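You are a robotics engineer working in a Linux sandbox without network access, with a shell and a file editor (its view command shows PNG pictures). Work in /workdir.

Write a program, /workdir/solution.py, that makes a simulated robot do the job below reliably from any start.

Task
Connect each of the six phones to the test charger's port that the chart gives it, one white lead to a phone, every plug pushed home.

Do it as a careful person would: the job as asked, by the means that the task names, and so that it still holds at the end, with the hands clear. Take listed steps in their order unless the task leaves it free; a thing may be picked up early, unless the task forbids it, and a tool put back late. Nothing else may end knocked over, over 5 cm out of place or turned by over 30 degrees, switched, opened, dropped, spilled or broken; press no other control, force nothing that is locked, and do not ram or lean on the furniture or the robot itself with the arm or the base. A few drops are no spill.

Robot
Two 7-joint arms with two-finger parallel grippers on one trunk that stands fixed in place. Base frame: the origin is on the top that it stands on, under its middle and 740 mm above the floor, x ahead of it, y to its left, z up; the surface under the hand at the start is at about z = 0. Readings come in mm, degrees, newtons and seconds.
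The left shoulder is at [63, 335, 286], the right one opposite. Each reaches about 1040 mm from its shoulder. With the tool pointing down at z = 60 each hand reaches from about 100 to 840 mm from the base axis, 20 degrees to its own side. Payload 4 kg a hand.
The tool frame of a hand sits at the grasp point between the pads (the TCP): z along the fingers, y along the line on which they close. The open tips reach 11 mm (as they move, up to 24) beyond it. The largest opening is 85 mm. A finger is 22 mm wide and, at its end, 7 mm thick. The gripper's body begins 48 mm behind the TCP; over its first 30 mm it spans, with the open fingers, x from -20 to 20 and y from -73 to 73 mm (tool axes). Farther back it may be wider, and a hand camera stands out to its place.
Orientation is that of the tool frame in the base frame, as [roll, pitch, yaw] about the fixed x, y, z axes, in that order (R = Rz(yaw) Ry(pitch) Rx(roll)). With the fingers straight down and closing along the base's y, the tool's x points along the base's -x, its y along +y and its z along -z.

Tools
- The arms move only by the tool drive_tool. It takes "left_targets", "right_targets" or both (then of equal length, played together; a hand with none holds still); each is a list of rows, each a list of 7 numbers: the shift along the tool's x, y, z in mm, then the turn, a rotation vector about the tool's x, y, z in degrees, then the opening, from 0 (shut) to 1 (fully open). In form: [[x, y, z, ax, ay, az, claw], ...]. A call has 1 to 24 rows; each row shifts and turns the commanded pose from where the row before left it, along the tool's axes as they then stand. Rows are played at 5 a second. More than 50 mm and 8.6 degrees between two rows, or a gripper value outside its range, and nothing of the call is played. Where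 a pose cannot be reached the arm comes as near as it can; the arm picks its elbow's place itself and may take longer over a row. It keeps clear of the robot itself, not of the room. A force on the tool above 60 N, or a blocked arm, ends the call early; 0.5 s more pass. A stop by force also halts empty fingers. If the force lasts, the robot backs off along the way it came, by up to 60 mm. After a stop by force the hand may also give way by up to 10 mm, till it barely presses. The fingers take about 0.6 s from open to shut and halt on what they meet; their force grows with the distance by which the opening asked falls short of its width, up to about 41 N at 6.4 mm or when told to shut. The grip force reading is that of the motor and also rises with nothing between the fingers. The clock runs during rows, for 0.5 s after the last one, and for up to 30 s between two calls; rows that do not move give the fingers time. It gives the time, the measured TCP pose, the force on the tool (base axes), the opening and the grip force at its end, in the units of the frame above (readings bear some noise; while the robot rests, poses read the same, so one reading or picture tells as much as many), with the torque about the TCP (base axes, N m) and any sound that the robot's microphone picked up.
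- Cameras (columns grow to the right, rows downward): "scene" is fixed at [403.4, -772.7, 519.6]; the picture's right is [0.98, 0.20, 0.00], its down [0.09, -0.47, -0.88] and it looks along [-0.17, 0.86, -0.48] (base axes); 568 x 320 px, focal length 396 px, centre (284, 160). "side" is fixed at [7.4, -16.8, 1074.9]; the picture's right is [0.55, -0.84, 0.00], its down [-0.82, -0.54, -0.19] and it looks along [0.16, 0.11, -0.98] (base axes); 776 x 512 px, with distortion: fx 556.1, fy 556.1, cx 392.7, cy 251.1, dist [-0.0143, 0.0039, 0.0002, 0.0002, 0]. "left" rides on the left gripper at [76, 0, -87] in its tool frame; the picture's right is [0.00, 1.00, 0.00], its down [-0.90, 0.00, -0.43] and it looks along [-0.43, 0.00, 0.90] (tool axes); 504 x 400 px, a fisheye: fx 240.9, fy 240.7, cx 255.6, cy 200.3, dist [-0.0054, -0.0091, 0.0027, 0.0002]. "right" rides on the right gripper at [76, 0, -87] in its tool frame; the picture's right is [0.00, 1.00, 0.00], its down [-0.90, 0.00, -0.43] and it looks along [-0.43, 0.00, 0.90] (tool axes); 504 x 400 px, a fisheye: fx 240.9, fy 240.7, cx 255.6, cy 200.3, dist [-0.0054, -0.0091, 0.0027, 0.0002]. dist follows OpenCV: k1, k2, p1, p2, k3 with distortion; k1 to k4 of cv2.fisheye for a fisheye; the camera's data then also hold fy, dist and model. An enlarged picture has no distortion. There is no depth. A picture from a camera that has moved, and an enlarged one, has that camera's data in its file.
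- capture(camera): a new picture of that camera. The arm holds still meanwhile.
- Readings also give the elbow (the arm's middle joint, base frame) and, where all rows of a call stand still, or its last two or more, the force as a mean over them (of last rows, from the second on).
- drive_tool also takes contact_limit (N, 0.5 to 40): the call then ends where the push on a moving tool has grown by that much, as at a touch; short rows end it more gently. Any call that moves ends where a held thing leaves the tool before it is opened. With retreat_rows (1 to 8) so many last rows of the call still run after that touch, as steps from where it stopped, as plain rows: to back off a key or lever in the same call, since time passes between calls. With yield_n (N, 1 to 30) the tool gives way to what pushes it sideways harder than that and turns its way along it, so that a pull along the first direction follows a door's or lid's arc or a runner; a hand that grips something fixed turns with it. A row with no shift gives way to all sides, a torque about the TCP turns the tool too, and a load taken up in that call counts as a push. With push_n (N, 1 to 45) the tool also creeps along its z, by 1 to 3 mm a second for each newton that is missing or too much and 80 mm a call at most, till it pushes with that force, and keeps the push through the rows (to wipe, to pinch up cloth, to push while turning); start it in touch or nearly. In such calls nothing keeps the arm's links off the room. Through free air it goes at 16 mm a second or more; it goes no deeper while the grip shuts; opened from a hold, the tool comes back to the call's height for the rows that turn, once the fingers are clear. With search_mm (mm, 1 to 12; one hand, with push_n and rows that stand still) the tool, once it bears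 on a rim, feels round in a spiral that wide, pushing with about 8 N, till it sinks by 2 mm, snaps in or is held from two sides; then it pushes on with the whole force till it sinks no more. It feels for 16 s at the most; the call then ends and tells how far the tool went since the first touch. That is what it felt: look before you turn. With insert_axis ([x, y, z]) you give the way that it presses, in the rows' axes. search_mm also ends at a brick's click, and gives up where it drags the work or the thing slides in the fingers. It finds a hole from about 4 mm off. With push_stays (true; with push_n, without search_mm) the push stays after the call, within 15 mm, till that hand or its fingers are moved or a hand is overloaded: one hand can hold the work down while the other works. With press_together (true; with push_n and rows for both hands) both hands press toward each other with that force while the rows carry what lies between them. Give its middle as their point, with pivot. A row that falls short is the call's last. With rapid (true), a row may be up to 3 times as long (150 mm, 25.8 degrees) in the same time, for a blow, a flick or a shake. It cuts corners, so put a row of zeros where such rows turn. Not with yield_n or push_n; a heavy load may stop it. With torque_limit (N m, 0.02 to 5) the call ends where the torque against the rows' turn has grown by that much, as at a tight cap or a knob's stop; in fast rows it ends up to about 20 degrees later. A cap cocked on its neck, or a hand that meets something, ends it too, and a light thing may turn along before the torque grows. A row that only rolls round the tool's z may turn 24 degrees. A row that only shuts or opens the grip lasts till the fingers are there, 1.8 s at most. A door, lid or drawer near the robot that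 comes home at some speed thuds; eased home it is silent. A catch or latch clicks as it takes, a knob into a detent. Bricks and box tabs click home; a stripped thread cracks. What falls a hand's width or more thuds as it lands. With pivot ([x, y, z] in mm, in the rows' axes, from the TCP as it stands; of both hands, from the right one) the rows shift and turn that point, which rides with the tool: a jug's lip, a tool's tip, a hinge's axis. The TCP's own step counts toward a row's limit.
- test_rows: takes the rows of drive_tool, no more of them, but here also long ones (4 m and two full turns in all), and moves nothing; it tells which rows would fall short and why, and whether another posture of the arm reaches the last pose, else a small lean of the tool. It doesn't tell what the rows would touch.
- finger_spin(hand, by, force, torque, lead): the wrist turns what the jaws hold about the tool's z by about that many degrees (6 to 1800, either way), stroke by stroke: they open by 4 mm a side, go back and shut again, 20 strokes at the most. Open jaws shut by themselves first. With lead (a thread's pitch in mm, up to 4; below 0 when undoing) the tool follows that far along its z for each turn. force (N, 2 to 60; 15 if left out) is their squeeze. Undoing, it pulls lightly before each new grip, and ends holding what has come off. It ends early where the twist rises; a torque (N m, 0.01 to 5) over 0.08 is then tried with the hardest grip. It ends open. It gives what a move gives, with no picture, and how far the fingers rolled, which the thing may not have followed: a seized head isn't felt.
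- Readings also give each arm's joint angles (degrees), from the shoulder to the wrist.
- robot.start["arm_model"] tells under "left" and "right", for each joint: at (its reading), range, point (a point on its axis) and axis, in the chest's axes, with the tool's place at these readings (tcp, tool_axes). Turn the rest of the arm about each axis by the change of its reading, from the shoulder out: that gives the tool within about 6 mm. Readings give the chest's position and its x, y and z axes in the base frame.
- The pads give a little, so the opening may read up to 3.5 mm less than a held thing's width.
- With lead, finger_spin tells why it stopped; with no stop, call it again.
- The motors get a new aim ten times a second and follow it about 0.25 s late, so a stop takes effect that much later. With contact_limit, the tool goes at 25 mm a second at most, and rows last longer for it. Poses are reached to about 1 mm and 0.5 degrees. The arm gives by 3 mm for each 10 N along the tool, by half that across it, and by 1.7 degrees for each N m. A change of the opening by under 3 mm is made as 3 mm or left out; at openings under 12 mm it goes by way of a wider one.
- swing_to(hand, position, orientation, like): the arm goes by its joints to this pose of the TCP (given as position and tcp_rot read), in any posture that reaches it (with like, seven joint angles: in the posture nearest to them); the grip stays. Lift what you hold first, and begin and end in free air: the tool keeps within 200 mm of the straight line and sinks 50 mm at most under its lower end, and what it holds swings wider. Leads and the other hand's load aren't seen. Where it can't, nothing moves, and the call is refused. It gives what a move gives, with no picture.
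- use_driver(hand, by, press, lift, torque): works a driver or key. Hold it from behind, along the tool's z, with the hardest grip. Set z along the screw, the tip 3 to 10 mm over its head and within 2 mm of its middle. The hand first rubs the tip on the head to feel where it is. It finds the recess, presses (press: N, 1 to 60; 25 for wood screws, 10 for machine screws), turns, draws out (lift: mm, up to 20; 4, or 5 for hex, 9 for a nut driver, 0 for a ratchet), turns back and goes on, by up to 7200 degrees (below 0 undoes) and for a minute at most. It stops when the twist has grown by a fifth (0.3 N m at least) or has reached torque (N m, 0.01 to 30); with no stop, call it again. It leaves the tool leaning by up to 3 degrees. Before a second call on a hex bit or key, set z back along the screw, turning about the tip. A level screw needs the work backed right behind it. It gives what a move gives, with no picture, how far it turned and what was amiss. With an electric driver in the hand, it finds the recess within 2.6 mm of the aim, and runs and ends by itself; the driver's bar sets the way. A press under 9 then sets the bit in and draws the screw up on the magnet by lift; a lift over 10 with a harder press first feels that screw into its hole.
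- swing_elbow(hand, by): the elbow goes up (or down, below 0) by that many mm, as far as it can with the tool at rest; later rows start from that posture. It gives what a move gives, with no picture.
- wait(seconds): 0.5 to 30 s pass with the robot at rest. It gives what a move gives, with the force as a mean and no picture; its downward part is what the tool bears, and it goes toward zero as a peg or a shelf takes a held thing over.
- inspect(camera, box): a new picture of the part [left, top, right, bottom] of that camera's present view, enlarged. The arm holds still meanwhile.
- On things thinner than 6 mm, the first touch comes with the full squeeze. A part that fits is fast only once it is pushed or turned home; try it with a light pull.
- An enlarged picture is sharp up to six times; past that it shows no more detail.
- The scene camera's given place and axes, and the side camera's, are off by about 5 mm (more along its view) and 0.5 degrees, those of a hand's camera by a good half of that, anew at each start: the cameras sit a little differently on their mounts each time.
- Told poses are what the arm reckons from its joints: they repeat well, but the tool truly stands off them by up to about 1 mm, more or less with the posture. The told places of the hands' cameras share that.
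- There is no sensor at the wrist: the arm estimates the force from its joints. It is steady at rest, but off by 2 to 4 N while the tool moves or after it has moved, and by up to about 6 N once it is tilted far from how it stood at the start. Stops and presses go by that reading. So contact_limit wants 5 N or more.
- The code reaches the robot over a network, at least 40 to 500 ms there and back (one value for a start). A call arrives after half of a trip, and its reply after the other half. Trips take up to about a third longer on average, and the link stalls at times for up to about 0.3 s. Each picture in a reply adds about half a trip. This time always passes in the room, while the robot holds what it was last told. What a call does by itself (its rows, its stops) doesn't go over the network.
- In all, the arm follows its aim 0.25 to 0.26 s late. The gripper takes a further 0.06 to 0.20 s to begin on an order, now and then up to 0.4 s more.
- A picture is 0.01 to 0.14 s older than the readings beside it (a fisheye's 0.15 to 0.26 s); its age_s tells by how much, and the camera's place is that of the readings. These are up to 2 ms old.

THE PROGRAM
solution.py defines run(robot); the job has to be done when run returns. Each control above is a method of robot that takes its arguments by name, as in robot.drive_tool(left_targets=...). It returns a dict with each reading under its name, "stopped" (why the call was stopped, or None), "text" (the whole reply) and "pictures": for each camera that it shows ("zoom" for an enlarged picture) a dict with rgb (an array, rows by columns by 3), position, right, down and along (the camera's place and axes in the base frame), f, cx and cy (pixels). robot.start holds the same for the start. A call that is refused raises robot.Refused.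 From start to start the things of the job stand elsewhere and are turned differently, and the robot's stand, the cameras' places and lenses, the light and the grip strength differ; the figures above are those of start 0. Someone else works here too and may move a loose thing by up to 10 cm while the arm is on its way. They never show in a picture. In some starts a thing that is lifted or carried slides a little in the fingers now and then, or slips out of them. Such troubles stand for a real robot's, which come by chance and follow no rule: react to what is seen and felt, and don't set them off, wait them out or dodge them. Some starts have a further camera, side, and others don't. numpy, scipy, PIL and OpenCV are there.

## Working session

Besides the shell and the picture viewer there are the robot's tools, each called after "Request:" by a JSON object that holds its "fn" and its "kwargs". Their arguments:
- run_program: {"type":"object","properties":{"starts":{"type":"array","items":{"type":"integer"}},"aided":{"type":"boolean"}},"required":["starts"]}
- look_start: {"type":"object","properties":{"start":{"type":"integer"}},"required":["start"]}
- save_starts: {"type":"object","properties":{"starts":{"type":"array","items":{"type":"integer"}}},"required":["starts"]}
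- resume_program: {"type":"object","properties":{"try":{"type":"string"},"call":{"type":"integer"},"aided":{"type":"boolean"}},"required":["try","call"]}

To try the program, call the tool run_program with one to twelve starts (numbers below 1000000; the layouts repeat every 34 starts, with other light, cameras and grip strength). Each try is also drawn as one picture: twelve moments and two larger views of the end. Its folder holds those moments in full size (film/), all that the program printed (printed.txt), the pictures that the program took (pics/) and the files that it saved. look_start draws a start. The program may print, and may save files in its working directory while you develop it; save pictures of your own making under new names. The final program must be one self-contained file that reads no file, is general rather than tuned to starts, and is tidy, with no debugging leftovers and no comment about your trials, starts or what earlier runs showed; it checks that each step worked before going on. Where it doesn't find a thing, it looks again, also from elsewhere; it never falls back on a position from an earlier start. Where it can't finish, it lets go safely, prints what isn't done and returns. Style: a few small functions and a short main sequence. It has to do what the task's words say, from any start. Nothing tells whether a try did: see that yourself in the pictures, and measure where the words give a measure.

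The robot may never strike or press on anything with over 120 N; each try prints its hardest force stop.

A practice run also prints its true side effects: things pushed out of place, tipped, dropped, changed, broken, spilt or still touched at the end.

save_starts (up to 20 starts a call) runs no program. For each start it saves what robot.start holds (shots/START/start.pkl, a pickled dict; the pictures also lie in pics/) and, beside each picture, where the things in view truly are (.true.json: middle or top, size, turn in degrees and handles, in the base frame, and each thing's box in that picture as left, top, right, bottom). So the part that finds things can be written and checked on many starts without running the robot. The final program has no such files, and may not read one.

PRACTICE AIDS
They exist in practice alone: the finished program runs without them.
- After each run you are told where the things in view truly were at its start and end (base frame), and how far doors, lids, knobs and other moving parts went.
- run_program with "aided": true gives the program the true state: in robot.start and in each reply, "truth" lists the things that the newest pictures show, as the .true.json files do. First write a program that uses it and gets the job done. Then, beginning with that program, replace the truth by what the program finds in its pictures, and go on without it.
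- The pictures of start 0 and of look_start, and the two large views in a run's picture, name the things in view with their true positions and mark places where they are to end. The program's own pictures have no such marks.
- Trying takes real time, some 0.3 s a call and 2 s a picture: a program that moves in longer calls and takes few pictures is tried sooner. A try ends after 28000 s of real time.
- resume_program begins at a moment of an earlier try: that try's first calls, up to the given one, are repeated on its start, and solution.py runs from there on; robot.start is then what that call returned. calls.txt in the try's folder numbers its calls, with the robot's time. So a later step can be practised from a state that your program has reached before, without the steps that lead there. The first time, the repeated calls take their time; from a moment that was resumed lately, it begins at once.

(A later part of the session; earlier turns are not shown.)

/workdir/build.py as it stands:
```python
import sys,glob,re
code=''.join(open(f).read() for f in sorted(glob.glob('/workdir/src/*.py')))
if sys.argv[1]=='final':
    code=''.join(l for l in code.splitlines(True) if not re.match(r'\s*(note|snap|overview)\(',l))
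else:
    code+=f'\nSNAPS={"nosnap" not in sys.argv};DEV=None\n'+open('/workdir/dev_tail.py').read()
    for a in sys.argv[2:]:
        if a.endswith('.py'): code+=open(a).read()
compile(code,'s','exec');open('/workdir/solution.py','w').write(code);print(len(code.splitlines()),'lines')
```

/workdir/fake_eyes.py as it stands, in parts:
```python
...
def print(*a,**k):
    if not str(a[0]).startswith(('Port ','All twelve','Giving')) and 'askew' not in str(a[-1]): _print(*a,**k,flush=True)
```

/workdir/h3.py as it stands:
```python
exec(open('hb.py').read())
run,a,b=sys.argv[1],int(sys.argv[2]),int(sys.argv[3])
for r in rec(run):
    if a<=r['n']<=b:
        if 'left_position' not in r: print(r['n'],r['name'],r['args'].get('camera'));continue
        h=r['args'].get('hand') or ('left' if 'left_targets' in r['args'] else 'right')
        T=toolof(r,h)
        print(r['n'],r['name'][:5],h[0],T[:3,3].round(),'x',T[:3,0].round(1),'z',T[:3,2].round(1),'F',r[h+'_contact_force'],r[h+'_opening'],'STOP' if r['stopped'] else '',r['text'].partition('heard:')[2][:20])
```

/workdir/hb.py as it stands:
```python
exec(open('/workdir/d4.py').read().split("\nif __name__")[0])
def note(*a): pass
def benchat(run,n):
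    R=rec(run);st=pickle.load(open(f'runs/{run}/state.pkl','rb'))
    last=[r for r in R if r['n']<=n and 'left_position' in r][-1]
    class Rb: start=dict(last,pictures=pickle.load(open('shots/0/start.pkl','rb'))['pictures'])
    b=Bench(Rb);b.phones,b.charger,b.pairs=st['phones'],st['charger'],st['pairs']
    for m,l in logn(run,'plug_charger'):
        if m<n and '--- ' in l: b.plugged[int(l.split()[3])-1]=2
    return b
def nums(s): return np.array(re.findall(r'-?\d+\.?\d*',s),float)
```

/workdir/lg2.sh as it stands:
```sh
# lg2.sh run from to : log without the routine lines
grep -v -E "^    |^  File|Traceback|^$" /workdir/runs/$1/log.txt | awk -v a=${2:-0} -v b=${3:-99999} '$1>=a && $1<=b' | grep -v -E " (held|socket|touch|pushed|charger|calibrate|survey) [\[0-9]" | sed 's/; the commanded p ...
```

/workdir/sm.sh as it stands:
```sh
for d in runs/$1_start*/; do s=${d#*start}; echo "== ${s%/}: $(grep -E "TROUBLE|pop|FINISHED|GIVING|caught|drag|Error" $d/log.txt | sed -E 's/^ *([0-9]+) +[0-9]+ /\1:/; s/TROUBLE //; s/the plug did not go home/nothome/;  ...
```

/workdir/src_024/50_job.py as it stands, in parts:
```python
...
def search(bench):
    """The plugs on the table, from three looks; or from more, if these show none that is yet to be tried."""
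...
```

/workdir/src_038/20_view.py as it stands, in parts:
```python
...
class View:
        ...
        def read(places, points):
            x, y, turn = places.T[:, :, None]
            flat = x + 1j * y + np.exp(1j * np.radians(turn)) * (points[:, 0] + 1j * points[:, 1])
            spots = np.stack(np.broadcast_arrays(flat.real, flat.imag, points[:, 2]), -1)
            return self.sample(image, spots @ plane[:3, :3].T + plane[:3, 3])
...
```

Request:
{"fn": "run_program", "kwargs": {"starts": [156,157,158,159,160,161,162,163,164,165,166,167]}}

```text
start 156: the program ran to its end; ended at 1392 s after 628 calls; force stops 0; side effects: none; picture: runs/038_start156/film.png
truly, at the start (base frame, mm): white charging lead middle [27.0, 154.0, 2.0]; charging lead plug middle [78.0, 57.0, 4.0], turned 39.0 degrees; charging lead plug middle [111.0, 83.0, 4.0], turned 39.0 degrees; white charging lead middle [188.0, 261.0, 2.0]; charging lead plug middle [157.0, 155.0, 4.0], turned -5.0 degrees; charging lead plug middle [199.0, 151.0, 4.0], turned -5.0 degrees; white charging lead middle [426.0, 291.0, 2.0]; charging lead plug middle [367.0, 198.0, 4.0], turned -22.0 degrees; charging lead plug middle [406.0, 183.0, 4.0], turned -22.0 degrees; white charging lead middle [198.0, -203.0, 3.0]; charging lead plug middle [194.0, -94.0, 4.0], turned -10.0 degrees; charging lead plug middle [235.0, -101.0, 4.0], turned -10.0 degrees; white charging lead middle [209.0, -303.0, 2.0]; charging lead plug middle [179.0, -197.0, 4.0], turned 5.0 degrees; charging lead plug middle [221.0, -194.0, 4.0], turned 5.0 degrees; white charging lead middle [348.0, -301.0, 2.0]
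truly, at the end (base frame, mm): white charging lead middle [405.0, 59.0, 111.0]; charging lead plug middle [376.0, -21.0, 51.0], turned -97.0 degrees; charging lead plug middle [467.0, 35.0, 159.0], turned 87.0 degrees; white charging lead middle [407.0, 167.0, 109.0]; charging lead plug middle [388.0, 62.0, 51.0], turned -96.0 degrees; charging lead plug middle [467.0, 195.0, 159.0], turned 89.0 degrees; white charging lead middle [437.0, 46.0, 131.0]; charging lead plug middle [467.0, 115.0, 159.0], turned 93.0 degrees; charging lead plug middle [394.0, 104.0, 51.0], turned -100.0 degrees; white charging lead middle [427.0, -57.0, 118.0]; charging lead plug middle [467.0, -125.0, 159.0], turned -93.0 degrees; charging lead plug middle [363.0, -104.0, 51.0], turned 82.0 degrees; white charging lead middle [441.0, -120.0, 109.0]; charging lead plug middle [467.0, -205.0, 159.0], turned -91.0 degrees; charging lead plug middle [370.0, -63.0, 51.0], turned 82.0 degrees; white charging lead middle [431.0, 45.0, 144.0]

start 157: the program ran to its end; ended at 1428 s after 590 calls; force stops 0; side effects: none; picture: runs/038_start157/film.png
truly, at the start (base frame, mm): white charging lead middle [89.0, 173.0, 2.0]; charging lead plug middle [119.0, 67.0, 4.0], turned 27.0 degrees; charging lead plug middle [157.0, 86.0, 4.0], turned 27.0 degrees; white charging lead middle [163.0, 206.0, 2.0]; charging lead plug middle [205.0, 104.0, 4.0], turned 33.0 degrees; charging lead plug middle [240.0, 127.0, 4.0], turned 33.0 degrees; white charging lead middle [401.0, 322.0, 2.0]; charging lead plug middle [373.0, 216.0, 4.0], turned -4.0 degrees; charging lead plug middle [415.0, 213.0, 4.0], turned -4.0 degrees; white charging lead middle [139.0,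 -199.0, 2.0]; charging lead plug middle [117.0, -91.0, 4.0], turned 1.0 degrees; charging lead plug middle [159.0, -91.0, 4.0], turned 1.0 degrees; white charging lead middle [281.0, -235.0, 2.0]; charging lead plug middle [234.0, -135.0, 4.0], turned 14.0 degrees; charging lead plug middle [275.0, -125.0, 4.0], turned 14.0 degrees; white charging lead middle [426.0, -317.0, 2.0]
truly, at the end (base frame, mm): white charging lead middle [385.0, 68.0, 126.0]; charging lead plug middle [364.0, -18.0, 51.0], turned -79.0 degrees; charging lead plug middle [467.0, 36.0, 159.0], turned 87.0 degrees; white charging lead middle [422.0, 96.0, 165.0]; charging lead plug middle [467.0, 196.0, 159.0], turned 93.0 degrees; charging lead plug middle [349.0, 65.0, 52.0], turned -81.0 degrees; white charging lead middle [421.0, 60.0, 118.0]; charging lead plug middle [467.0, 115.0, 159.0], turned 93.0 degrees; charging lead plug middle [341.0, 104.0, 51.0], turned -81.0 degrees; white charging lead middle [430.0, -94.0, 141.0]; charging lead plug middle [467.0, -204.0, 160.0], turned -92.0 degrees; charging lead plug middle [373.0, -61.0, 51.0], turned 101.0 degrees; white charging lead middle [432.0, -53.0, 130.0]; charging lead plug middle [467.0, -125.0, 159.0], turned -93.0 degrees; charging lead plug middle [380.0, -104.0, 52.0], turned 101.0 degrees; white charging lead middle [423.0, 39.0, 126.0]

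start 158: the program ran to its end; ended at 1453 s after 643 calls; force stops 0; side effects: none; picture: runs/038_start158/film.png
truly, at the start (base frame, mm): white charging lead middle [122.0, 441.0, 2.0]; charging lead plug middle [147.0, 333.0, 4.0], turned 24.0 degrees; charging lead plug middle [185.0, 351.0, 4.0], turned 24.0 degrees; white charging lead middle [198.0, 422.0, 2.0]; charging lead plug middle [237.0, 319.0, 4.0], turned 32.0 degrees; charging lead plug middle [273.0, 341.0, 4.0], turned 32.0 degrees; white charging lead middle [356.0, 488.0, 2.0]; charging lead plug middle [369.0, 379.0, 4.0], turned 18.0 degrees; charging lead plug middle [409.0, 391.0, 4.0], turned 18.0 degrees; white charging lead middle [231.0, -91.0, 2.0]; charging lead plug middle [196.0, 13.0, 4.0], turned 8.0 degrees; charging lead plug middle [238.0, 19.0, 4.0], turned 8.0 degrees; white charging lead middle [263.0, -4.0, 2.0]; charging lead plug middle [211.0, 94.0, 4.0], turned -19.0 degrees; charging lead plug middle [250.0, 80.0, 4.0], turned -19.0 degrees; white charging lead middle [356.0, -112.0, 2.0]
truly, at the end (base frame, mm): white charging lead middle [383.0, 354.0, 117.0]; charging lead plug middle [355.0, 241.0, 51.0], turned -77.0 degrees; charging lead plug middle [467.0, 395.0, 159.0], turned 90.0 degrees; white charging lead middle [440.0, 146.0, 148.0]; charging lead plug middle [467.0, 236.0, 159.0], turned 93.0 degrees; charging lead plug middle [370.0, 158.0, 51.0], turned -81.0 degrees; white charging lead middle [422.0, 246.0, 137.0]; charging lead plug middle [467.0, 315.0, 159.0], turned 93.0 degrees; charging lead plug middle [347.0, 282.0, 51.0], turned -79.0 degrees; white charging lead middle [436.0, 65.0, 105.0]; charging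 lead plug middle [467.0, -5.0, 159.0], turned -92.0 degrees; charging lead plug middle [378.0, 117.0, 51.0], turned 100.0 degrees; white charging lead middle [385.0, 124.0, 160.0]; charging lead plug middle [467.0, 75.0, 159.0], turned -92.0 degrees; charging lead plug middle [386.0, 78.0, 52.0], turned 101.0 degrees; white charging lead middle [425.0, 235.0, 140.0]

start 159: the program ran to its end; ended at 1371 s after 565 calls; force stops 0; side effects: none; picture: runs/038_start159/film.png
truly, at the start (base frame, mm): white charging lead middle [221.0, 196.0, 4.0]; charging lead plug middle [166.0, 105.0, 4.0], turned -25.0 degrees; charging lead plug middle [204.0, 88.0, 4.0], turned -25.0 degrees; white charging lead middle [220.0, 286.0, 2.0]; charging lead plug middle [191.0, 180.0, 4.0], turned -4.0 degrees; charging lead plug middle [233.0, 177.0, 4.0], turned -4.0 degrees; white charging lead middle [321.0, 277.0, 2.0]; charging lead plug middle [327.0, 167.0, 4.0], turned 14.0 degrees; charging lead plug middle [367.0, 177.0, 4.0], turned 14.0 degrees; white charging lead middle [185.0, -176.0, 2.0]; charging lead plug middle [126.0, -82.0, 4.0], turned 21.0 degrees; charging lead plug middle [165.0, -67.0, 4.0], turned 21.0 degrees; white charging lead middle [267.0, -240.0, 2.0]; charging lead plug middle [221.0, -140.0, 4.0], turned 14.0 degrees; charging lead plug middle [262.0, -130.0, 4.0], turned 14.0 degrees; white charging lead middle [367.0, -336.0, 2.0]
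truly, at the end (base frame, mm): white charging lead middle [390.0, 48.0, 107.0]; charging lead plug middle [354.0, -36.0, 51.0], turned -99.0 degrees; charging lead plug middle [467.0, 35.0, 159.0], turned 90.0 degrees; white charging lead middle [397.0, 159.0, 113.0]; charging lead plug middle [368.0, 48.0, 51.0], turned -98.0 degrees; charging lead plug middle [467.0, 195.0, 159.0], turned 92.0 degrees; white charging lead middle [426.0, 159.0, 117.0]; charging lead plug middle [375.0, 89.0, 51.0], turned -98.0 degrees; charging lead plug middle [467.0, 115.0, 159.0], turned 87.0 degrees; white charging lead middle [423.0, -104.0, 136.0]; charging lead plug middle [467.0, -204.0, 159.0], turned -91.0 degrees; charging lead plug middle [347.0, -77.0, 51.0], turned 82.0 degrees; white charging lead middle [411.0, -175.0, 124.0]; charging lead plug middle [340.0, -119.0, 51.0], turned 81.0 degrees; charging lead plug middle [469.0, -125.0, 159.0], turned -87.0 degrees; white charging lead middle [428.0, 38.0, 143.0]

start 160: the program ran to its end; ended at 1342 s after 576 calls; force stops 0; side effects: none; picture: runs/038_start160/film.png
truly, at the start (base frame, mm): white charging lead middle [221.0, 266.0, 2.0]; charging lead plug middle [194.0, 159.0, 4.0], turned -3.0 degrees; charging lead plug middle [236.0, 157.0, 4.0], turned -3.0 degrees; white charging lead middle [156.0, 150.0, 2.0]; charging lead plug middle [194.0, 47.0, 4.0], turned 31.0 degrees; charging lead plug middle [230.0, 69.0, 4.0], turned 31.0 degrees; white charging lead middle [358.0, 310.0, 2.0]; charging lead plug middle [362.0, 200.0, 4.0], turned 13.0 degrees; charging lead plug middle [403.0, 210.0, 4.0], turned 13.0 degrees; white charging lead middle [164.0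, -177.0, 2.0]; charging lead plug middle [135.0, -71.0, 4.0], turned 4.0 degrees; charging lead plug middle [177.0, -68.0, 4.0], turned 4.0 degrees; white charging lead middle [340.0, -331.0, 2.0]; charging lead plug middle [275.0, -242.0, 4.0], turned 25.0 degrees; charging lead plug middle [313.0, -224.0, 4.0], turned 25.0 degrees; white charging lead middle [423.0, -284.0, 4.0]
truly, at the end (base frame, mm): white charging lead middle [384.0, 58.0, 115.0]; charging lead plug middle [347.0, -22.0, 51.0], turned -91.0 degrees; charging lead plug middle [466.0, 35.0, 159.0], turned 88.0 degrees; white charging lead middle [424.0, 95.0, 166.0]; charging lead plug middle [467.0, 196.0, 159.0], turned 93.0 degrees; charging lead plug middle [353.0, 62.0, 51.0], turned -93.0 degrees; white charging lead middle [422.0, 55.0, 125.0]; charging lead plug middle [467.0, 115.0, 159.0], turned 93.0 degrees; charging lead plug middle [355.0, 105.0, 51.0], turned -96.0 degrees; white charging lead middle [421.0, -97.0, 143.0]; charging lead plug middle [467.0, -205.0, 159.0], turned -91.0 degrees; charging lead plug middle [345.0, -64.0, 51.0], turned 88.0 degrees; white charging lead middle [409.0, -168.0, 121.0]; charging lead plug middle [342.0, -106.0, 51.0], turned 87.0 degrees; charging lead plug middle [467.0, -125.0, 159.0], turned -87.0 degrees; white charging lead middle [422.0, 33.0, 118.0]

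start 161: the program ran to its end; ended at 1567 s after 629 calls; force stops 0; side effects: none; picture: runs/038_start161/film.png
truly, at the start (base frame, mm): white charging lead middle [81.0, 610.0, 2.0]; charging lead plug middle [92.0, 501.0, 4.0], turned 17.0 degrees; charging lead plug middle [133.0, 513.0, 4.0], turned 17.0 degrees; white charging lead middle [288.0, 578.0, 2.0]; charging lead plug middle [226.0, 487.0, 4.0], turned -23.0 degrees; charging lead plug middle [264.0, 470.0, 4.0], turned -23.0 degrees; white charging lead middle [322.0, 704.0, 3.0]; charging lead plug middle [301.0, 597.0, 4.0], turned 0.0 degrees; charging lead plug middle [343.0, 596.0, 4.0], turned 0.0 degrees; white charging lead middle [222.0, 55.0, 3.0]; charging lead plug middle [202.0, 161.0, 4.0], turned -6.0 degrees; charging lead plug middle [243.0, 157.0, 4.0], turned -6.0 degrees; white charging lead middle [208.0, 173.0, 2.0]; charging lead plug middle [181.0, 280.0, 4.0], turned 3.0 degrees; charging lead plug middle [223.0, 282.0, 4.0], turned 3.0 degrees; white charging lead middle [338.0, 82.0, 2.0]
truly, at the end (base frame, mm): white charging lead middle [404.0, 460.0, 109.0]; charging lead plug middle [368.0, 380.0, 52.0], turned -102.0 degrees; charging lead plug middle [467.0, 435.0, 159.0], turned 90.0 degrees; white charging lead middle [415.0, 572.0, 107.0]; charging lead plug middle [388.0, 464.0, 51.0], turned -101.0 degrees; charging lead plug middle [467.0, 595.0, 159.0], turned 91.0 degrees; white charging lead middle [438.0, 571.0, 123.0]; charging lead plug middle [398.0, 504.0, 51.0], turned -101.0 degrees; charging lead plug middle [467.0, 515.0, 159.0], turned 87.0 degrees; white charging lead middle [425.0, 338.0, 112.0];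 charging lead plug middle [467.0, 275.0, 159.0], turned -93.0 degrees; charging lead plug middle [350.0, 299.0, 52.0], turned 77.0 degrees; white charging lead middle [434.0, 278.0, 110.0]; charging lead plug middle [467.0, 195.0, 159.0], turned -92.0 degrees; charging lead plug middle [359.0, 341.0, 51.0], turned 75.0 degrees; white charging lead middle [431.0, 434.0, 115.0]

start 162: the program ran to its end; ended at 1400 s after 617 calls; force stops 0; side effects: none; picture: runs/038_start162/film.png
truly, at the start (base frame, mm): white charging lead middle [255.0, 316.0, 5.0]; charging lead plug middle [181.0, 236.0, 4.0], turned -32.0 degrees; charging lead plug middle [216.0, 214.0, 4.0], turned -32.0 degrees; white charging lead middle [241.0, 400.0, 2.0]; charging lead plug middle [273.0, 295.0, 4.0], turned 28.0 degrees; charging lead plug middle [310.0, 315.0, 4.0], turned 28.0 degrees; white charging lead middle [401.0, 429.0, 2.0]; charging lead plug middle [374.0, 322.0, 4.0], turned -3.0 degrees; charging lead plug middle [416.0, 320.0, 4.0], turned -3.0 degrees; white charging lead middle [133.0, -174.0, 2.0]; charging lead plug middle [148.0, -65.0, 4.0], turned -19.0 degrees; charging lead plug middle [188.0, -79.0, 4.0], turned -19.0 degrees; white charging lead middle [298.0, -228.0, 3.0]; charging lead plug middle [275.0, -123.0, 4.0], turned 5.0 degrees; charging lead plug middle [312.0, -117.0, 4.0], turned -3.0 degrees; white charging lead middle [346.0, -240.0, 3.0]
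truly, at the end (base frame, mm): white charging lead middle [399.0, 156.0, 120.0]; charging lead plug middle [388.0, 69.0, 51.0], turned -82.0 degrees; charging lead plug middle [467.0, 135.0, 159.0], turned 88.0 degrees; white charging lead middle [394.0, 262.0, 114.0]; charging lead plug middle [379.0, 153.0, 51.0], turned -81.0 degrees; charging lead plug middle [467.0, 295.0, 159.0], turned 89.0 degrees; white charging lead middle [433.0, 151.0, 139.0]; charging lead plug middle [467.0, 215.0, 159.0], turned 93.0 degrees; charging lead plug middle [375.0, 194.0, 51.0], turned -84.0 degrees; white charging lead middle [419.0, -32.0, 107.0]; charging lead plug middle [467.0, -105.0, 159.0], turned -91.0 degrees; charging lead plug middle [392.0, 27.0, 52.0], turned 96.0 degrees; white charging lead middle [438.0, -77.0, 125.0]; charging lead plug middle [396.0, -15.0, 51.0], turned 96.0 degrees; charging lead plug middle [467.0, -25.0, 159.0], turned -88.0 degrees; white charging lead middle [434.0, 141.0, 147.0]

start 163: the program ran to its end; ended at 1312 s after 583 calls; force stops 0; side effects: none; picture: runs/038_start163/film.png
truly, at the start (base frame, mm): white charging lead middle [216.0, 221.0, 3.0]; charging lead plug middle [149.0, 139.0, 4.0], turned -33.0 degrees; charging lead plug middle [184.0, 116.0, 4.0], turned -33.0 degrees; white charging lead middle [244.0, 301.0, 2.0]; charging lead plug middle [224.0, 192.0, 4.0], turned 1.0 degrees; charging lead plug middle [266.0, 193.0, 4.0], turned 1.0 degrees; white charging lead middle [309.0, 319.0, 2.0]; charging lead plug middle [299.0, 210.0, 4.0], turned 6.0 degrees; charging lead plug middle [341.0, 214.0, 4.0], turned 6.0 degrees; white charging lead middle [272.0,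 -206.0, 2.0]; charging lead plug middle [238.0, -101.0, 4.0], turned 7.0 degrees; charging lead plug middle [280.0, -96.0, 4.0], turned 7.0 degrees; white charging lead middle [333.0, -337.0, 3.0]; charging lead plug middle [279.0, -241.0, 4.0], turned 18.0 degrees; charging lead plug middle [320.0, -227.0, 4.0], turned 18.0 degrees; white charging lead middle [408.0, -346.0, 9.0]
truly, at the end (base frame, mm): white charging lead middle [407.0, 63.0, 107.0]; charging lead plug middle [383.0, -20.0, 52.0], turned -99.0 degrees; charging lead plug middle [467.0, 35.0, 159.0], turned 88.0 degrees; white charging lead middle [408.0, 166.0, 111.0]; charging lead plug middle [395.0, 61.0, 51.0], turned -96.0 degrees; charging lead plug middle [467.0, 195.0, 159.0], turned 89.0 degrees; white charging lead middle [438.0, 168.0, 123.0]; charging lead plug middle [401.0, 102.0, 51.0], turned -96.0 degrees; charging lead plug middle [469.0, 115.0, 159.0], turned 87.0 degrees; white charging lead middle [438.0, -125.0, 112.0]; charging lead plug middle [467.0, -205.0, 159.0], turned -92.0 degrees; charging lead plug middle [376.0, -64.0, 51.0], turned 82.0 degrees; white charging lead middle [425.0, -174.0, 121.0]; charging lead plug middle [369.0, -108.0, 52.0], turned 81.0 degrees; charging lead plug middle [467.0, -125.0, 159.0], turned -87.0 degrees; white charging lead middle [433.0, 42.0, 136.0]

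start 164: the program ran to its end; ended at 1376 s after 618 calls; force stops 0; side effects: none; picture: runs/038_start164/film.png
truly, at the start (base frame, mm): white charging lead middle [331.0, 307.0, 5.0]; charging lead plug middle [272.0, 215.0, 4.0], turned -14.0 degrees; charging lead plug middle [313.0, 205.0, 4.0], turned -14.0 degrees; white charging lead middle [195.0, 354.0, 2.0]; charging lead plug middle [149.0, 254.0, 4.0], turned -14.0 degrees; charging lead plug middle [190.0, 244.0, 4.0], turned -14.0 degrees; white charging lead middle [303.0, 381.0, 2.0]; charging lead plug middle [329.0, 275.0, 4.0], turned 25.0 degrees; charging lead plug middle [368.0, 292.0, 4.0], turned 25.0 degrees; white charging lead middle [131.0, -188.0, 2.0]; charging lead plug middle [184.0, -91.0, 4.0], turned -40.0 degrees; charging lead plug middle [216.0, -118.0, 4.0], turned -39.0 degrees; white charging lead middle [252.0, -95.0, 2.0]; charging lead plug middle [197.0, 0.0, 4.0], turned 19.0 degrees; charging lead plug middle [237.0, 14.0, 4.0], turned 19.0 degrees; white charging lead middle [306.0, -195.0, 2.0]
truly, at the end (base frame, mm): white charging lead middle [401.0, 165.0, 115.0]; charging lead plug middle [380.0, 77.0, 52.0], turned -87.0 degrees; charging lead plug middle [467.0, 135.0, 159.0], turned 88.0 degrees; white charging lead middle [397.0, 268.0, 114.0]; charging lead plug middle [377.0, 161.0, 51.0], turned -86.0 degrees; charging lead plug middle [467.0, 295.0, 159.0], turned 89.0 degrees; white charging lead middle [426.0, 267.0, 123.0]; charging lead plug middle [376.0, 202.0, 52.0], turned -87.0 degrees; charging lead plug middle [467.0, 215.0, 159.0], turned 87.0 degrees; white charging lead middle [433.0, 43.0, 128.0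]; charging lead plug middle [467.0, -25.0, 159.0], turned -93.0 degrees; charging lead plug middle [382.0, -8.0, 51.0], turned 92.0 degrees; white charging lead middle [438.0, -10.0, 120.0]; charging lead plug middle [467.0, -105.0, 159.0], turned -93.0 degrees; charging lead plug middle [381.0, 34.0, 51.0], turned 93.0 degrees; white charging lead middle [432.0, 40.0, 107.0]

start 165: the program ran to its end; ended at 1479 s after 681 calls; force stops 0; side effects: none; picture: runs/038_start165/film.png
truly, at the start (base frame, mm): white charging lead middle [108.0, 198.0, 2.0]; charging lead plug middle [117.0, 89.0, 4.0], turned 16.0 degrees; charging lead plug middle [158.0, 100.0, 4.0], turned 16.0 degrees; white charging lead middle [277.0, 158.0, 2.0]; charging lead plug middle [227.0, 60.0, 4.0], turned -16.0 degrees; charging lead plug middle [267.0, 49.0, 4.0], turned -16.0 degrees; white charging lead middle [412.0, 297.0, 2.0]; charging lead plug middle [358.0, 201.0, 4.0], turned -18.0 degrees; charging lead plug middle [398.0, 188.0, 4.0], turned -18.0 degrees; white charging lead middle [171.0, -221.0, 5.0]; charging lead plug middle [86.0, -151.0, 4.0], turned 36.0 degrees; charging lead plug middle [120.0, -126.0, 4.0], turned 36.0 degrees; white charging lead middle [185.0, -290.0, 2.0]; charging lead plug middle [165.0, -182.0, 4.0], turned -1.0 degrees; charging lead plug middle [207.0, -182.0, 4.0], turned -1.0 degrees; white charging lead middle [324.0, -296.0, 2.0]
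truly, at the end (base frame, mm): white charging lead middle [385.0, 51.0, 106.0]; charging lead plug middle [352.0, -18.0, 51.0], turned -90.0 degrees; charging lead plug middle [466.0, 35.0, 159.0], turned 88.0 degrees; white charging lead middle [424.0, 94.0, 164.0]; charging lead plug middle [467.0, 195.0, 159.0], turned 93.0 degrees; charging lead plug middle [353.0, 67.0, 51.0], turned -90.0 degrees; white charging lead middle [417.0, 169.0, 123.0]; charging lead plug middle [353.0, 109.0, 51.0], turned -88.0 degrees; charging lead plug middle [469.0, 115.0, 159.0], turned 87.0 degrees; white charging lead middle [385.0, -170.0, 118.0]; charging lead plug middle [352.0, -59.0, 51.0], turned 90.0 degrees; charging lead plug middle [467.0, -205.0, 159.0], turned -89.0 degrees; white charging lead middle [422.0, -57.0, 119.0]; charging lead plug middle [467.0, -125.0, 159.0], turned -91.0 degrees; charging lead plug middle [352.0, -102.0, 51.0], turned 90.0 degrees; white charging lead middle [422.0, 42.0, 127.0]

start 166: the program ran to its end; ended at 1493 s after 579 calls; force stops 0; side effects: none; picture: runs/038_start166/film.png
truly, at the start (base frame, mm): white charging lead middle [125.0, 452.0, 2.0]; charging lead plug middle [145.0, 344.0, 4.0], turned 22.0 degrees; charging lead plug middle [184.0, 360.0, 4.0], turned 22.0 degrees; white charging lead middle [257.0, 380.0, 3.0]; charging lead plug middle [199.0, 284.0, 4.0], turned 6.0 degrees; charging lead plug middle [241.0, 288.0, 4.0], turned 6.0 degrees; white charging lead middle [317.0, 526.0, 2.0]; charging lead plug middle [303.0, 416.0, 4.0], turned 4.0 degrees; charging lead plug middle [345.0, 419.0, 4.0], turned 4.0 degrees; white charging lead middle [212.0, -66.0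, 2.0]; charging lead plug middle [191.0, 44.0, 4.0], turned 1.0 degrees; charging lead plug middle [233.0, 41.0, 4.0], turned -1.0 degrees; white charging lead middle [267.0, -142.0, 9.0]; charging lead plug middle [275.0, -33.0, 4.0], turned -18.0 degrees; charging lead plug middle [323.0, -47.0, 4.0], turned -22.0 degrees; white charging lead middle [416.0, -108.0, 2.0]
truly, at the end (base frame, mm): white charging lead middle [384.0, 254.0, 131.0]; charging lead plug middle [358.0, 167.0, 51.0], turned -79.0 degrees; charging lead plug middle [467.0, 235.0, 159.0], turned 87.0 degrees; white charging lead middle [390.0, 366.0, 116.0]; charging lead plug middle [345.0, 250.0, 51.0], turned -78.0 degrees; charging lead plug middle [467.0, 395.0, 159.0], turned 92.0 degrees; white charging lead middle [407.0, 360.0, 116.0]; charging lead plug middle [339.0, 291.0, 51.0], turned -81.0 degrees; charging lead plug middle [467.0, 315.0, 159.0], turned 88.0 degrees; white charging lead middle [428.0, 98.0, 134.0]; charging lead plug middle [467.0, -5.0, 159.0], turned -92.0 degrees; charging lead plug middle [364.0, 125.0, 51.0], turned 99.0 degrees; white charging lead middle [427.0, 140.0, 128.0]; charging lead plug middle [467.0, 75.0, 159.0], turned -93.0 degrees; charging lead plug middle [371.0, 84.0, 51.0], turned 99.0 degrees; white charging lead middle [420.0, 235.0, 132.0]

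start 167: the program ran to its end; ended at 1353 s after 614 calls; force stops 0; side effects: none; picture: runs/038_start167/film.png
truly, at the start (base frame, mm): white charging lead middle [149.0, 165.0, 2.0]; charging lead plug middle [143.0, 56.0, 4.0], turned 8.0 degrees; charging lead plug middle [184.0, 61.0, 4.0], turned 8.0 degrees; white charging lead middle [214.0, 212.0, 2.0]; charging lead plug middle [238.0, 105.0, 4.0], turned 24.0 degrees; charging lead plug middle [277.0, 122.0, 4.0], turned 24.0 degrees; white charging lead middle [410.0, 323.0, 2.0]; charging lead plug middle [344.0, 235.0, 4.0], turned -26.0 degrees; charging lead plug middle [382.0, 217.0, 4.0], turned -26.0 degrees; white charging lead middle [147.0, -236.0, 2.0]; charging lead plug middle [95.0, -139.0, 4.0], turned 18.0 degrees; charging lead plug middle [135.0, -126.0, 4.0], turned 18.0 degrees; white charging lead middle [282.0, -233.0, 2.0]; charging lead plug middle [202.0, -156.0, 4.0], turned 36.0 degrees; charging lead plug middle [237.0, -133.0, 4.0], turned 34.0 degrees; white charging lead middle [391.0, -327.0, 2.0]
truly, at the end (base frame, mm): white charging lead middle [398.0, 59.0, 121.0]; charging lead plug middle [383.0, -25.0, 51.0], turned -86.0 degrees; charging lead plug middle [467.0, 35.0, 160.0], turned 88.0 degrees; white charging lead middle [436.0, 94.0, 169.0]; charging lead plug middle [467.0, 195.0, 159.0], turned 93.0 degrees; charging lead plug middle [379.0, 58.0, 51.0], turned -88.0 degrees; white charging lead middle [423.0, 168.0, 124.0]; charging lead plug middle [377.0, 101.0, 51.0], turned -84.0 degrees; charging lead plug middle [467.0, 115.0, 159.0], turned 87.0 degrees; white charging lead middle [414.0, -129.0, 107.0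]; charging lead plug middle [467.0, -205.0, 159.0], turned -90.0 degrees; charging lead plug middle [385.0, -68.0, 51.0], turned 93.0 degrees; white charging lead middle [433.0, -173.0, 124.0]; charging lead plug middle [388.0, -110.0, 51.0], turned 92.0 degrees; charging lead plug middle [467.0, -125.0, 159.0], turned -87.0 degrees; white charging lead middle [431.0, 44.0, 143.0]
```

```bash
cd /workdir; bash sm.sh 038 30; python3 build.py final; python3 -m pyflakes solution.py 2>&1 | head; grep -nE "note|snap\(|overview|trial|start [0-9]" solution.py | head -20; awk 'length>130' solution.py | wc -l
```

```text
== 156: 67:1 plug_phone nothome|267:4 plug_phone nothome|626:FIN (2 2 2 2 2 2) 0|
== 157: 248:4 plug_phone nothome|577:caught low [371.3 -59.2 67.2] [0.30 -0.40 1.6]|589:FIN (2 2 2 2 2 2) 0|
== 158: 84:caught low [464.4 314.6 214.1] [1.20 -2.1 0.60]|116:1 plug_charger nothome|227:2 plug_charger nothome|245:caught low [355.6 241.1 105.0] [-0.20 -0.70 -0.10]|538:caught [387.3 74.2 199.4] [1.00 -2.4 -0.80]|633:caught [378.2 115.5 172.2] [1.50 -4.0 -0.90]|643:FIN (2 2 2 2 2 2) 0|
== 159: 554:caught low [347.6 -75.3 100.8] [-0.70 0.00 -0.60]|565:FIN (2 2 2 2 2 2) 0|
== 160: 576:FIN (2 2 2 2 2 2) 0|
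== 161: 242:drag|523:caught low [342.8 301.6 82.0] [-1.30 -2.0 -4.5]|628:FIN (2 2 2 2 2 2) 0|
== 162: 530:5 plug_phone askew|617:FIN (2 2 2 2 2 2) 0|
== 163: 440:caught low [465.4 -123.1 177.9] [-4.4 0.50 -2.1]|473:caught low [369.6 -102.8 69.3] [-0.70 1.40 -1.10]|568:caught low [375.4 -61.1 74.1] [0.60 3.1 -1.40]|573:caught [375.4 -62.8 178.4] [-2.4 1.30 -1.6]|582:FIN (2 2 2 2 2 2) 0|
== 164: 115:drag|364:3 plug_phone nothome|409:3 plug_charger nothome|618:FIN (2 2 2 2 2 2) 0|
== 165: 187:2 plug_charger nothome|321:3 take_lead stopped in row 5 (right hand): the held thing left the|420:3 plug_charger nothome|580:5 take_lead stopped in row 11 (right hand): the held thing left th|678:FIN (2 2 2 2 2 2) 0|
== 166: 579:FIN (2 2 2 2 2 2) 0|
== 167: 450:caught low [465.4 -121.9 169.4] [1.6 -0.30 1.9]|572:caught low [463.6 -204.7 169.5] [-0.20 0.70 2.2]|611:FIN (2 2 2 2 2 2) 0|
1298 lines
python3.13: No module named pyflakes
124:def in_parts(score, trials):
125:    return np.concatenate([score(part) for part in np.array_split(trials, len(trials) // 4000 + 1)])
132:        trials = guess + grid(*(np.linspace(-span, span, 2 * int(count) + 1) for span, count in zip(spans, counts)))
133:        scores = in_parts(score, trials)
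134:        guess, spans, counts = trials[scores.argmax()], spans / np.maximum(counts, 1), np.minimum(counts, 3)
305:    trials = random.uniform(middle - spans, middle + spans, (count, 6))
307:        fits = in_parts(score, trials)
309:        first, second, third = trials[random.choice(best, (3, 1000))]
312:        trials = np.vstack([trials[best], np.clip(first + stray, middle - spans, middle + spans)])
313:    return trials[0], fits.max()
329:    def score(trials):
330:        places = np.c_[trials[:, 0], np.full(len(trials), depth), trials[:, 1]]
338:                - flaws - ((trials[:, 0] - guess[0, 3]) / 20) ** 2 - (trials[:, 1] / 40) ** 2)
2
```

```bash
cd /workdir && grep -l "no longer" runs/0[23]*/log.txt; grep -ilE "someone|somebody|moved by" runs/*/*.txt | head; python3 - <<'E'
import glob,re,numpy as np
from collections import Counter
C=Counter();n=0
for f in sorted(glob.glob('runs/03[0-278]_*/log.txt')+glob.glob('runs/028_*/log.txt')):
    n+=1
    t=open(f).read()
    for m in re.findall(r'TROUBLE \d (.*)',t): C[re.sub(r'row \d+|\[.*','',m)[:90]]+=1
    ch=[np.array(re.findall(r'-?\d+\.?\d*',l),float)[2:] for l in t.splitlines() if re.search(r'\d charger \[',l)]
    ch=np.array(ch)
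    if len(ch) and '028' not in f and '030' not in f:
        d=np.linalg.norm(ch[:,:2]-ch[0,:2],axis=1)
        if d.max()>6 or ch[:,3].min()<4.5: print(f,d.round(),ch[:,3])
print(n)
for k,v in C.most_common(): print(v,k)
E
awk 'length>125 {print FILENAME": "length": "$0}' src/*.py
```

```text
runs/020_start11/log.txt
runs/020_start12/log.txt
runs/020_start2/log.txt
runs/021_start13/log.txt
runs/021_start9/log.txt
runs/024_start19/log.txt
runs/024_start2/log.txt
runs/024_start7/log.txt
runs/026_start13/log.txt
runs/026_start19/log.txt
runs/027_start19/log.txt
runs/027_start2/log.txt
runs/028_start50/log.txt
runs/030_start81/log.txt
runs/031_start102/log.txt [ 0.  1.  1.  2.  2.  2.  3.  4. 18.] [5.49 5.5  5.38 5.27 5.15 5.03 4.94 4.88 4.94]
runs/032_start133/log.txt [0. 2. 2. 4. 3. 6. 4.] [5.49 5.5  5.4  5.3  5.22 5.1  4.97]
runs/037_start151/log.txt [0. 8. 3. 1. 1. 2. 3.] [5.5  4.72 5.32 5.31 5.17 5.11 4.88]
runs/038_start158/log.txt [0. 3. 4. 4. 3. 3. 4. 7. 5.] [5.5  5.5  5.5  5.34 5.36 5.27 5.2  5.1  4.95]
72
34 plug_charger the plug did not go home
26 plug_phone the plug did not go home
24 regain_second_plug the second plug was not found within reach
12 regain_second_plug the fingers did not get the plug
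11 take_lead the fingers did not get the plug
7 take_lead stopped in  (right hand): the held thing left the tool; the commanded pose is no
6 plug_charger the socket was not seen
6 plug_phone the plug sits askew in the fingers
6 catch_second_plug the right hand did not get the plug
4 plug_charger the plug sits askew in the fingers
4 pass_back the right hand did not get the plug
3 take_lead it no longer lies there
3 pass_first_plug the left arm has no way to 
1 plug_charger the cord has caught on the left hand
1 pass_first_plug stopped in  (right hand): the held thing left the tool; the commanded pose
1 take_lead stopped in  (left hand): the held thing left the tool; the commanded pose is now
1 plug_charger stopped in  (left hand): the held thing left the tool; the commanded pose is 
src/20_view.py: 131:                 + lighter(view.grey, ([-30], gaps), ([-38], gaps), 0.3) + lighter(view.grey, ([-8], PORTS), ([0], PORTS), 0.4) / 2)
src/20_view.py: 128:             level([46, 47, 48], [-25 + 2 * step]) - level([46, 47, 48], [-25 - 2 * step]))) / level([44, 47, 50], length) ** 0.5
src/30_arm.py: 126:     links = [places[:, a] + (places[:, b] - places[:, a]) * part for a, b in ((0, 3), (3, 5)) for part in np.arange(2, 9) / 8]
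src/30_arm.py: 129:         return np.c_[LEAD - cdist(middles[:, -1], self.anchors), own, box_gaps(self.boxes, middles, radii), apart.min(2) - radii]
src/30_arm.py: 135:         detours = random.normal(size=(len(tried), 7)) * np.r_[[0] * (len(tried) - 250), np.linspace(5 * attempt + 5, 45, 250)][:, None]
src/40_robot.py: 127:         camera[:3] = np.column_stack([bench.readings["pictures"][side][key] for key in ("right", "down", "along", "position")])
src/40_robot.py: 126:         reply = self.bench.call("inspect", camera=self.side, box=box) if box else self.bench.call("capture", camera=self.side)
src/50_job.py: 127:         offsets = sight_hanging(bench, port, hanging(bench, port, untwisted, turn("Z", yaw)[:3, :3] @ offsets[:3]), again=True)
```

```bash
cd /workdir && grep -E "[0-9] charger \[|TROUBLE" runs/031_start102/log.txt | cut -c1-120; grep -E -B3 "no longer" runs/028_start50/log.txt runs/030_start81/log.txt | cut -c1-330; grep -h -B2 -A6 "no way" runs/03[0-8]_*/log.txt runs/028_*/log.txt | cut -c1-170 | head -50
```

```text
  7    18 charger [331.9 24.0 -1.06] 5.49
 63   155 TROUBLE 1 plug_phone the plug did not go home
 91   197 charger [331.1 24.3 -0.75] 5.50
209   450 charger [330.6 24.0 -0.91] 5.38
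345   822 charger [330.8 22.8 -0.28] 5.27
445  1036 charger [330.8 22.8 -0.28] 5.15
537  1241 charger [330.6 22.1 -1.14] 5.03
631  1448 charger [329.9 22.1 -0.36] 4.94
647  1465 TROUBLE 5 plug_charger the plug did not go home
650  1468 charger [330.0 20.9 -0.28] 4.88
666  1484 TROUBLE 5 plug_charger the plug did not go home
669  1488 charger [330.6 5.9 -0.91] 4.94
runs/028_start50/log.txt-463  1092 --- 5 take_lead
runs/028_start50/log.txt-475  1140 plugs 3 ([484.0 -29.0 -82.0] [260.0 -260.0 -83.0])
runs/028_start50/log.txt-480  1170 pick [260.2 -260.4 -83.3] ([252.2 -243.5 -82.3]) 0.62 (250 left -12 0 0 0) [0.00 -0.00 -0.00]
runs/028_start50/log.txt:481  1174 TROUBLE 5 take_lead it no longer lies there
runs/028_start50/log.txt-483  1177 --- 5 take_lead
runs/028_start50/log.txt-504  1264 plugs 6 ([484.0 -28.0 -82.0] [260.0 -260.0 -83.0])
runs/028_start50/log.txt-509  1286 pick [260.0 -259.7 -82.9] ([252.2 -242.8 -82.1]) 0.60 (250 left -12 0 0 0) [0.00 -0.00 -0.00]
runs/028_start50/log.txt:510  1290 TROUBLE 5 take_lead it no longer lies there
--
runs/030_start81/log.txt-334   782 --- 3 take_lead
runs/030_start81/log.txt-347   830 plugs 3 ([239.0 103.0 114.0] [201.0 87.0 114.0] [379.0 24.0 -65.0] [189.0 -22.0 54.0] [223.0 -48.0 53.0] [344.0 -4.0 81.0] [305.0 2.0 82.0])
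runs/030_start81/log.txt-351   850 pick [379.1 23.7 -65.1] ([376.1 40.5 -74.1]) 0.36 (0 right 14 0 0 0) [3.3 -11.5 -0.00]
runs/030_start81/log.txt:352   854 TROUBLE 3 take_lead it no longer lies there
300   688 closed right [12.7] [-0.80 0.60 1.30]
301   693 --- 4 pass_first_plug
302   693   REFUSED swing_to it found no way there; nothing moved [31.7 3.6 -21.3 85.2 1.30 91.6 -130.9] [-12.1 -2.5 -54.6 109.8 -67.7 45.2 86.5] [265.0 135.7 452.9]
307   712 held by right [13.1] [-2.4 0.72 0.66 -1.6 -1.9 0.00] 0.70
311   719 closed left [13.1]
313   722 --- 4 catch_second_plug
321   744 hanging at [-1.6 -16.4 4.8 0.50 -0.58 44.9] 0.85
329   757 hanging at [0.13 -3.0 -3.0 0.36 0.44 7.6] 0.86
331   761 closed right [7.6]
--
291   683 closed right [12.8] [1.10 1.10 -0.50]
292   687 --- 3 pass_first_plug
293   687   REFUSED swing_to it found no way there; nothing moved [34.9 9.4 -26.7 79.5 4.3 91.9 -150.4] [-12.1 -2.5 -54.6 109.8 -67.7 45.2 86.5] [265.0 135.7 452.9]
298   708 held by right [13.3] [-2.6 0.40 0.25 -1.6 -5.9 0.00] 0.65
301   714 closed left [13.3]
303   716 --- 3 catch_second_plug
313   747 hanging at [-2.2 -13.2 8.6 -0.63 -0.01 35.7] 0.80
321   759 hanging at [2.1 -0.70 -1.8 -0.06 0.38 2.0] 0.84
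323   763 closed right [7.7]
--
314   803 closed left [12.7] [0.10 -1.7 1.00]
315   807 --- 3 pass_back
317   814   REFUSED swing_to it found no way there; nothing moved [127.5 -8.8 51.9 109.5 69.1 11.5 5.0] [141.8 22.1 155.4 110.1 141.9 -97.7 13.2] [239.0 164.9 409.1]
317   814   REFUSED swing_to it found no way there; nothing moved [127.5 -8.8 51.9 109.5 69.1 11.5 5.0] [134.7 6.6 103.7 109.8 105.5 -43.1 9.1] [360.0 -106.5 460.1]
324   835 held by left [12.7] [-0.56 -0.71 1.32 -2.0 3.5 0.00] 0.37
326   839 closed right [7.5]
328   842 --- 3 pass_first_plug
336   870 held by right [7.5] [0.65 0.08 1.03 -1.14 0.20 90.0] 0.58
339   876 closed left [12.7]
341   879 --- 3 catch_second_plug
--
246   687 pushed 20 [0.52 -0.34 -0.30]
249   695 --- 2 pass_second_plug
250   695   REFUSED swing_to it found no way there; nothing moved [-16.3 21.3 7.2 83.2 -1.30 78.6 23.8] [89.3 -30.7 52.6 135.5 26.6 66.8 127.8] [236.7 324.2 214.2]
251   699   REFUSED swing_to it found no way there; nothing moved [34.9 -5.6 29.5 109.9 12.9 72.8 76.9] [89.3 -30.7 52.6 135.5 26.6 66.8 127.8] [236.7 324.2 214.2]
252   701   REFUSED swing_to it found no way there; nothing moved [59.6 -19.5 40.6 123.8 20.2 69.7 103.9] [89.3 -30.7 52.6 135.5 26.6 66.8 127.8] [236.7 324.2 214.2]
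253   703   REFUSED swing_to it found no way there; nothing moved [72.2 -26.7 46.2 130.8 24.5 68.3 117.0] [89.3 -30.7 52.6 135.5 26.6 66.8 127.8] [236.7 324.2 214.2]
254   706   REFUSED swing_to it found no way there; nothing moved [79.1 -24.3 45.8 123.3 32.8 45.0 111.4] [89.3 -30.7 52.6 135.5 26.6 66.8 127.8] [236.7 324.2 214.2]
255   708   REFUSED swing_to it found no way there; nothing moved [90.9 -28.6 33.4 117.9 36.3 56.4 115.3] [108.0 -45.5 50.7 135.5 34.4 79.7 105.4] [236.7 324.2 214.2]
258   715 held by right [7.6] [1.9 0.26 0.63 -1.18 1.02 90.0] 0.70
261   719 closed left [12.8]
263   722 --- 2 plug_charger
265   724 charger [353.8 308.7 0.17] 1.57
267   725 socket [355.1 372.3 38.5] 1.87
267   725 held 22.45 0.34 -1.11 0.78
--
738  1960   ! drive_tool  heard: snap
738  1960 pushed 20 [-0.32 0.24 -0.81]
747  1992   REFUSED swing_to it found no way there; nothing moved [-47.4 -10.3 -56.7 140.7 49.7 -13.8 -5.5] [-13.1 -8.4 -10.6 96.7 -2.5 71.5 2.7] [420.0 -335.0 420.0]
748  1998 FINISHED (2 2 2 2 2 2) 0
```

```bash
cd /workdir && python3 h3.py 031_start102 648 672 | cut -c1-120; bash lg2.sh 031_start102 648 690 120 | head -20
```

```text
648 wait r [ 265. -391.  108.] x [-0.  0.  1.] z [-0.  1. -0.] F [-2.2, 1.0, -0.1] 34.4  
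649 drive l [332. -39. 144.] x [-1.  0.  0.] z [-0. -0. -1.] F [0.7, 0.7, -2.6] 12.8  
650 capture left
651 drive l [331. -38. 103.] x [-1.  0.  0.] z [-0.  0. -1.] F [1.6, 0.3, -1.2] 12.8  
652 inspect left
653 drive l [329. -53.  89.] x [-1.   0.  -0.1] z [ 0.1 -0.  -1. ] F [0.7, 1.5, -1.1] 12.8  
654 drive l [330. -53.  80.] x [-1.   0.  -0.1] z [ 0.1 -0.  -1. ] F [0.3, 1.1, -0.5] 12.8 STOP 
655 drive l [330. -53.  82.] x [-1.   0.  -0.1] z [ 0.1 -0.  -1. ] F [0.6, 1.3, -2.1] 12.8  
656 drive l [330. -26.  81.] x [-1.  0. -0.] z [ 0.  0. -1.] F [-0.6, -0.8, -2.7] 12.8  
657 drive l [335. -38.  82.] x [-1.  0. -0.] z [ 0.  0. -1.] F [-0.3, 2.2, -2.4] 12.8  
658 inspect left
659 drive l [330. -38.  82.] x [-1.   0.  -0.1] z [ 0.1 -0.  -1. ] F [1.5, 1.5, -1.9] 12.8  
660 drive l [330. -39.  82.] x [-1.  0. -0.] z [ 0. -0. -1.] F [0.8, 1.9, -1.3] 12.8  
661 drive l [330. -39.  79.] x [-1.   0.  -0.1] z [ 0.1 -0.  -1. ] F [0.7, 1.1, -0.6] 12.8 STOP 
662 drive l [330. -39.  79.] x [-1.   0.  -0.1] z [ 0.1 -0.  -1. ] F [-1.4, 2.9, 14.1] 12.8  
663 drive l [330. -39.  79.] x [-1.  0. -0.] z [ 0. -0. -1.] F [-1.3, 2.7, 12.7] 12.8  
664 inspect left
665 drive l [330. -38.  75.] x [-1.  0. -0.] z [ 0.  0. -1.] F [0.7, 0.7, 6.0] 12.8  
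666 drive l [329. -34.  92.] x [-1.  0. -0.] z [ 0.  0. -1.] F [0.0, 1.8, -7.6] 12.8  
667 wait r [ 265. -391.  108.] x [-0.  0.  1.] z [-0.  1. -0.] F [-2.2, 1.0, 0.0] 34.4  
668 drive l [330. -40. 147.] x [-1.  0.  0.] z [-0. -0. -1.] F [1.1, -0.3, -1.3] 12.8   thud
669 capture left
670 drive l [330. -58. 145.] x [-1.  0.  0.] z [-0. -0. -1.] F [-0.1, 0.3, -2.6] 12.8  
671 drive l [329. -57. 102.] x [-1.  0.  0.] z [ 0.  0. -1.] F [0.0, 0.7, -0.5] 12.8  
672 inspect left
648 1467 --- 5 plug_charger
658 1476 close [-0.19 -0.38 0.00] 2.99
666 1484 TROUBLE 5 plug_charger the plug did not go home
667 1486 --- 5 plug_charger
668 1488 ! None heard: thud
678 1497 close [0.39 -0.35 0.00] 2.73
684 1504 ! heard: snap
```

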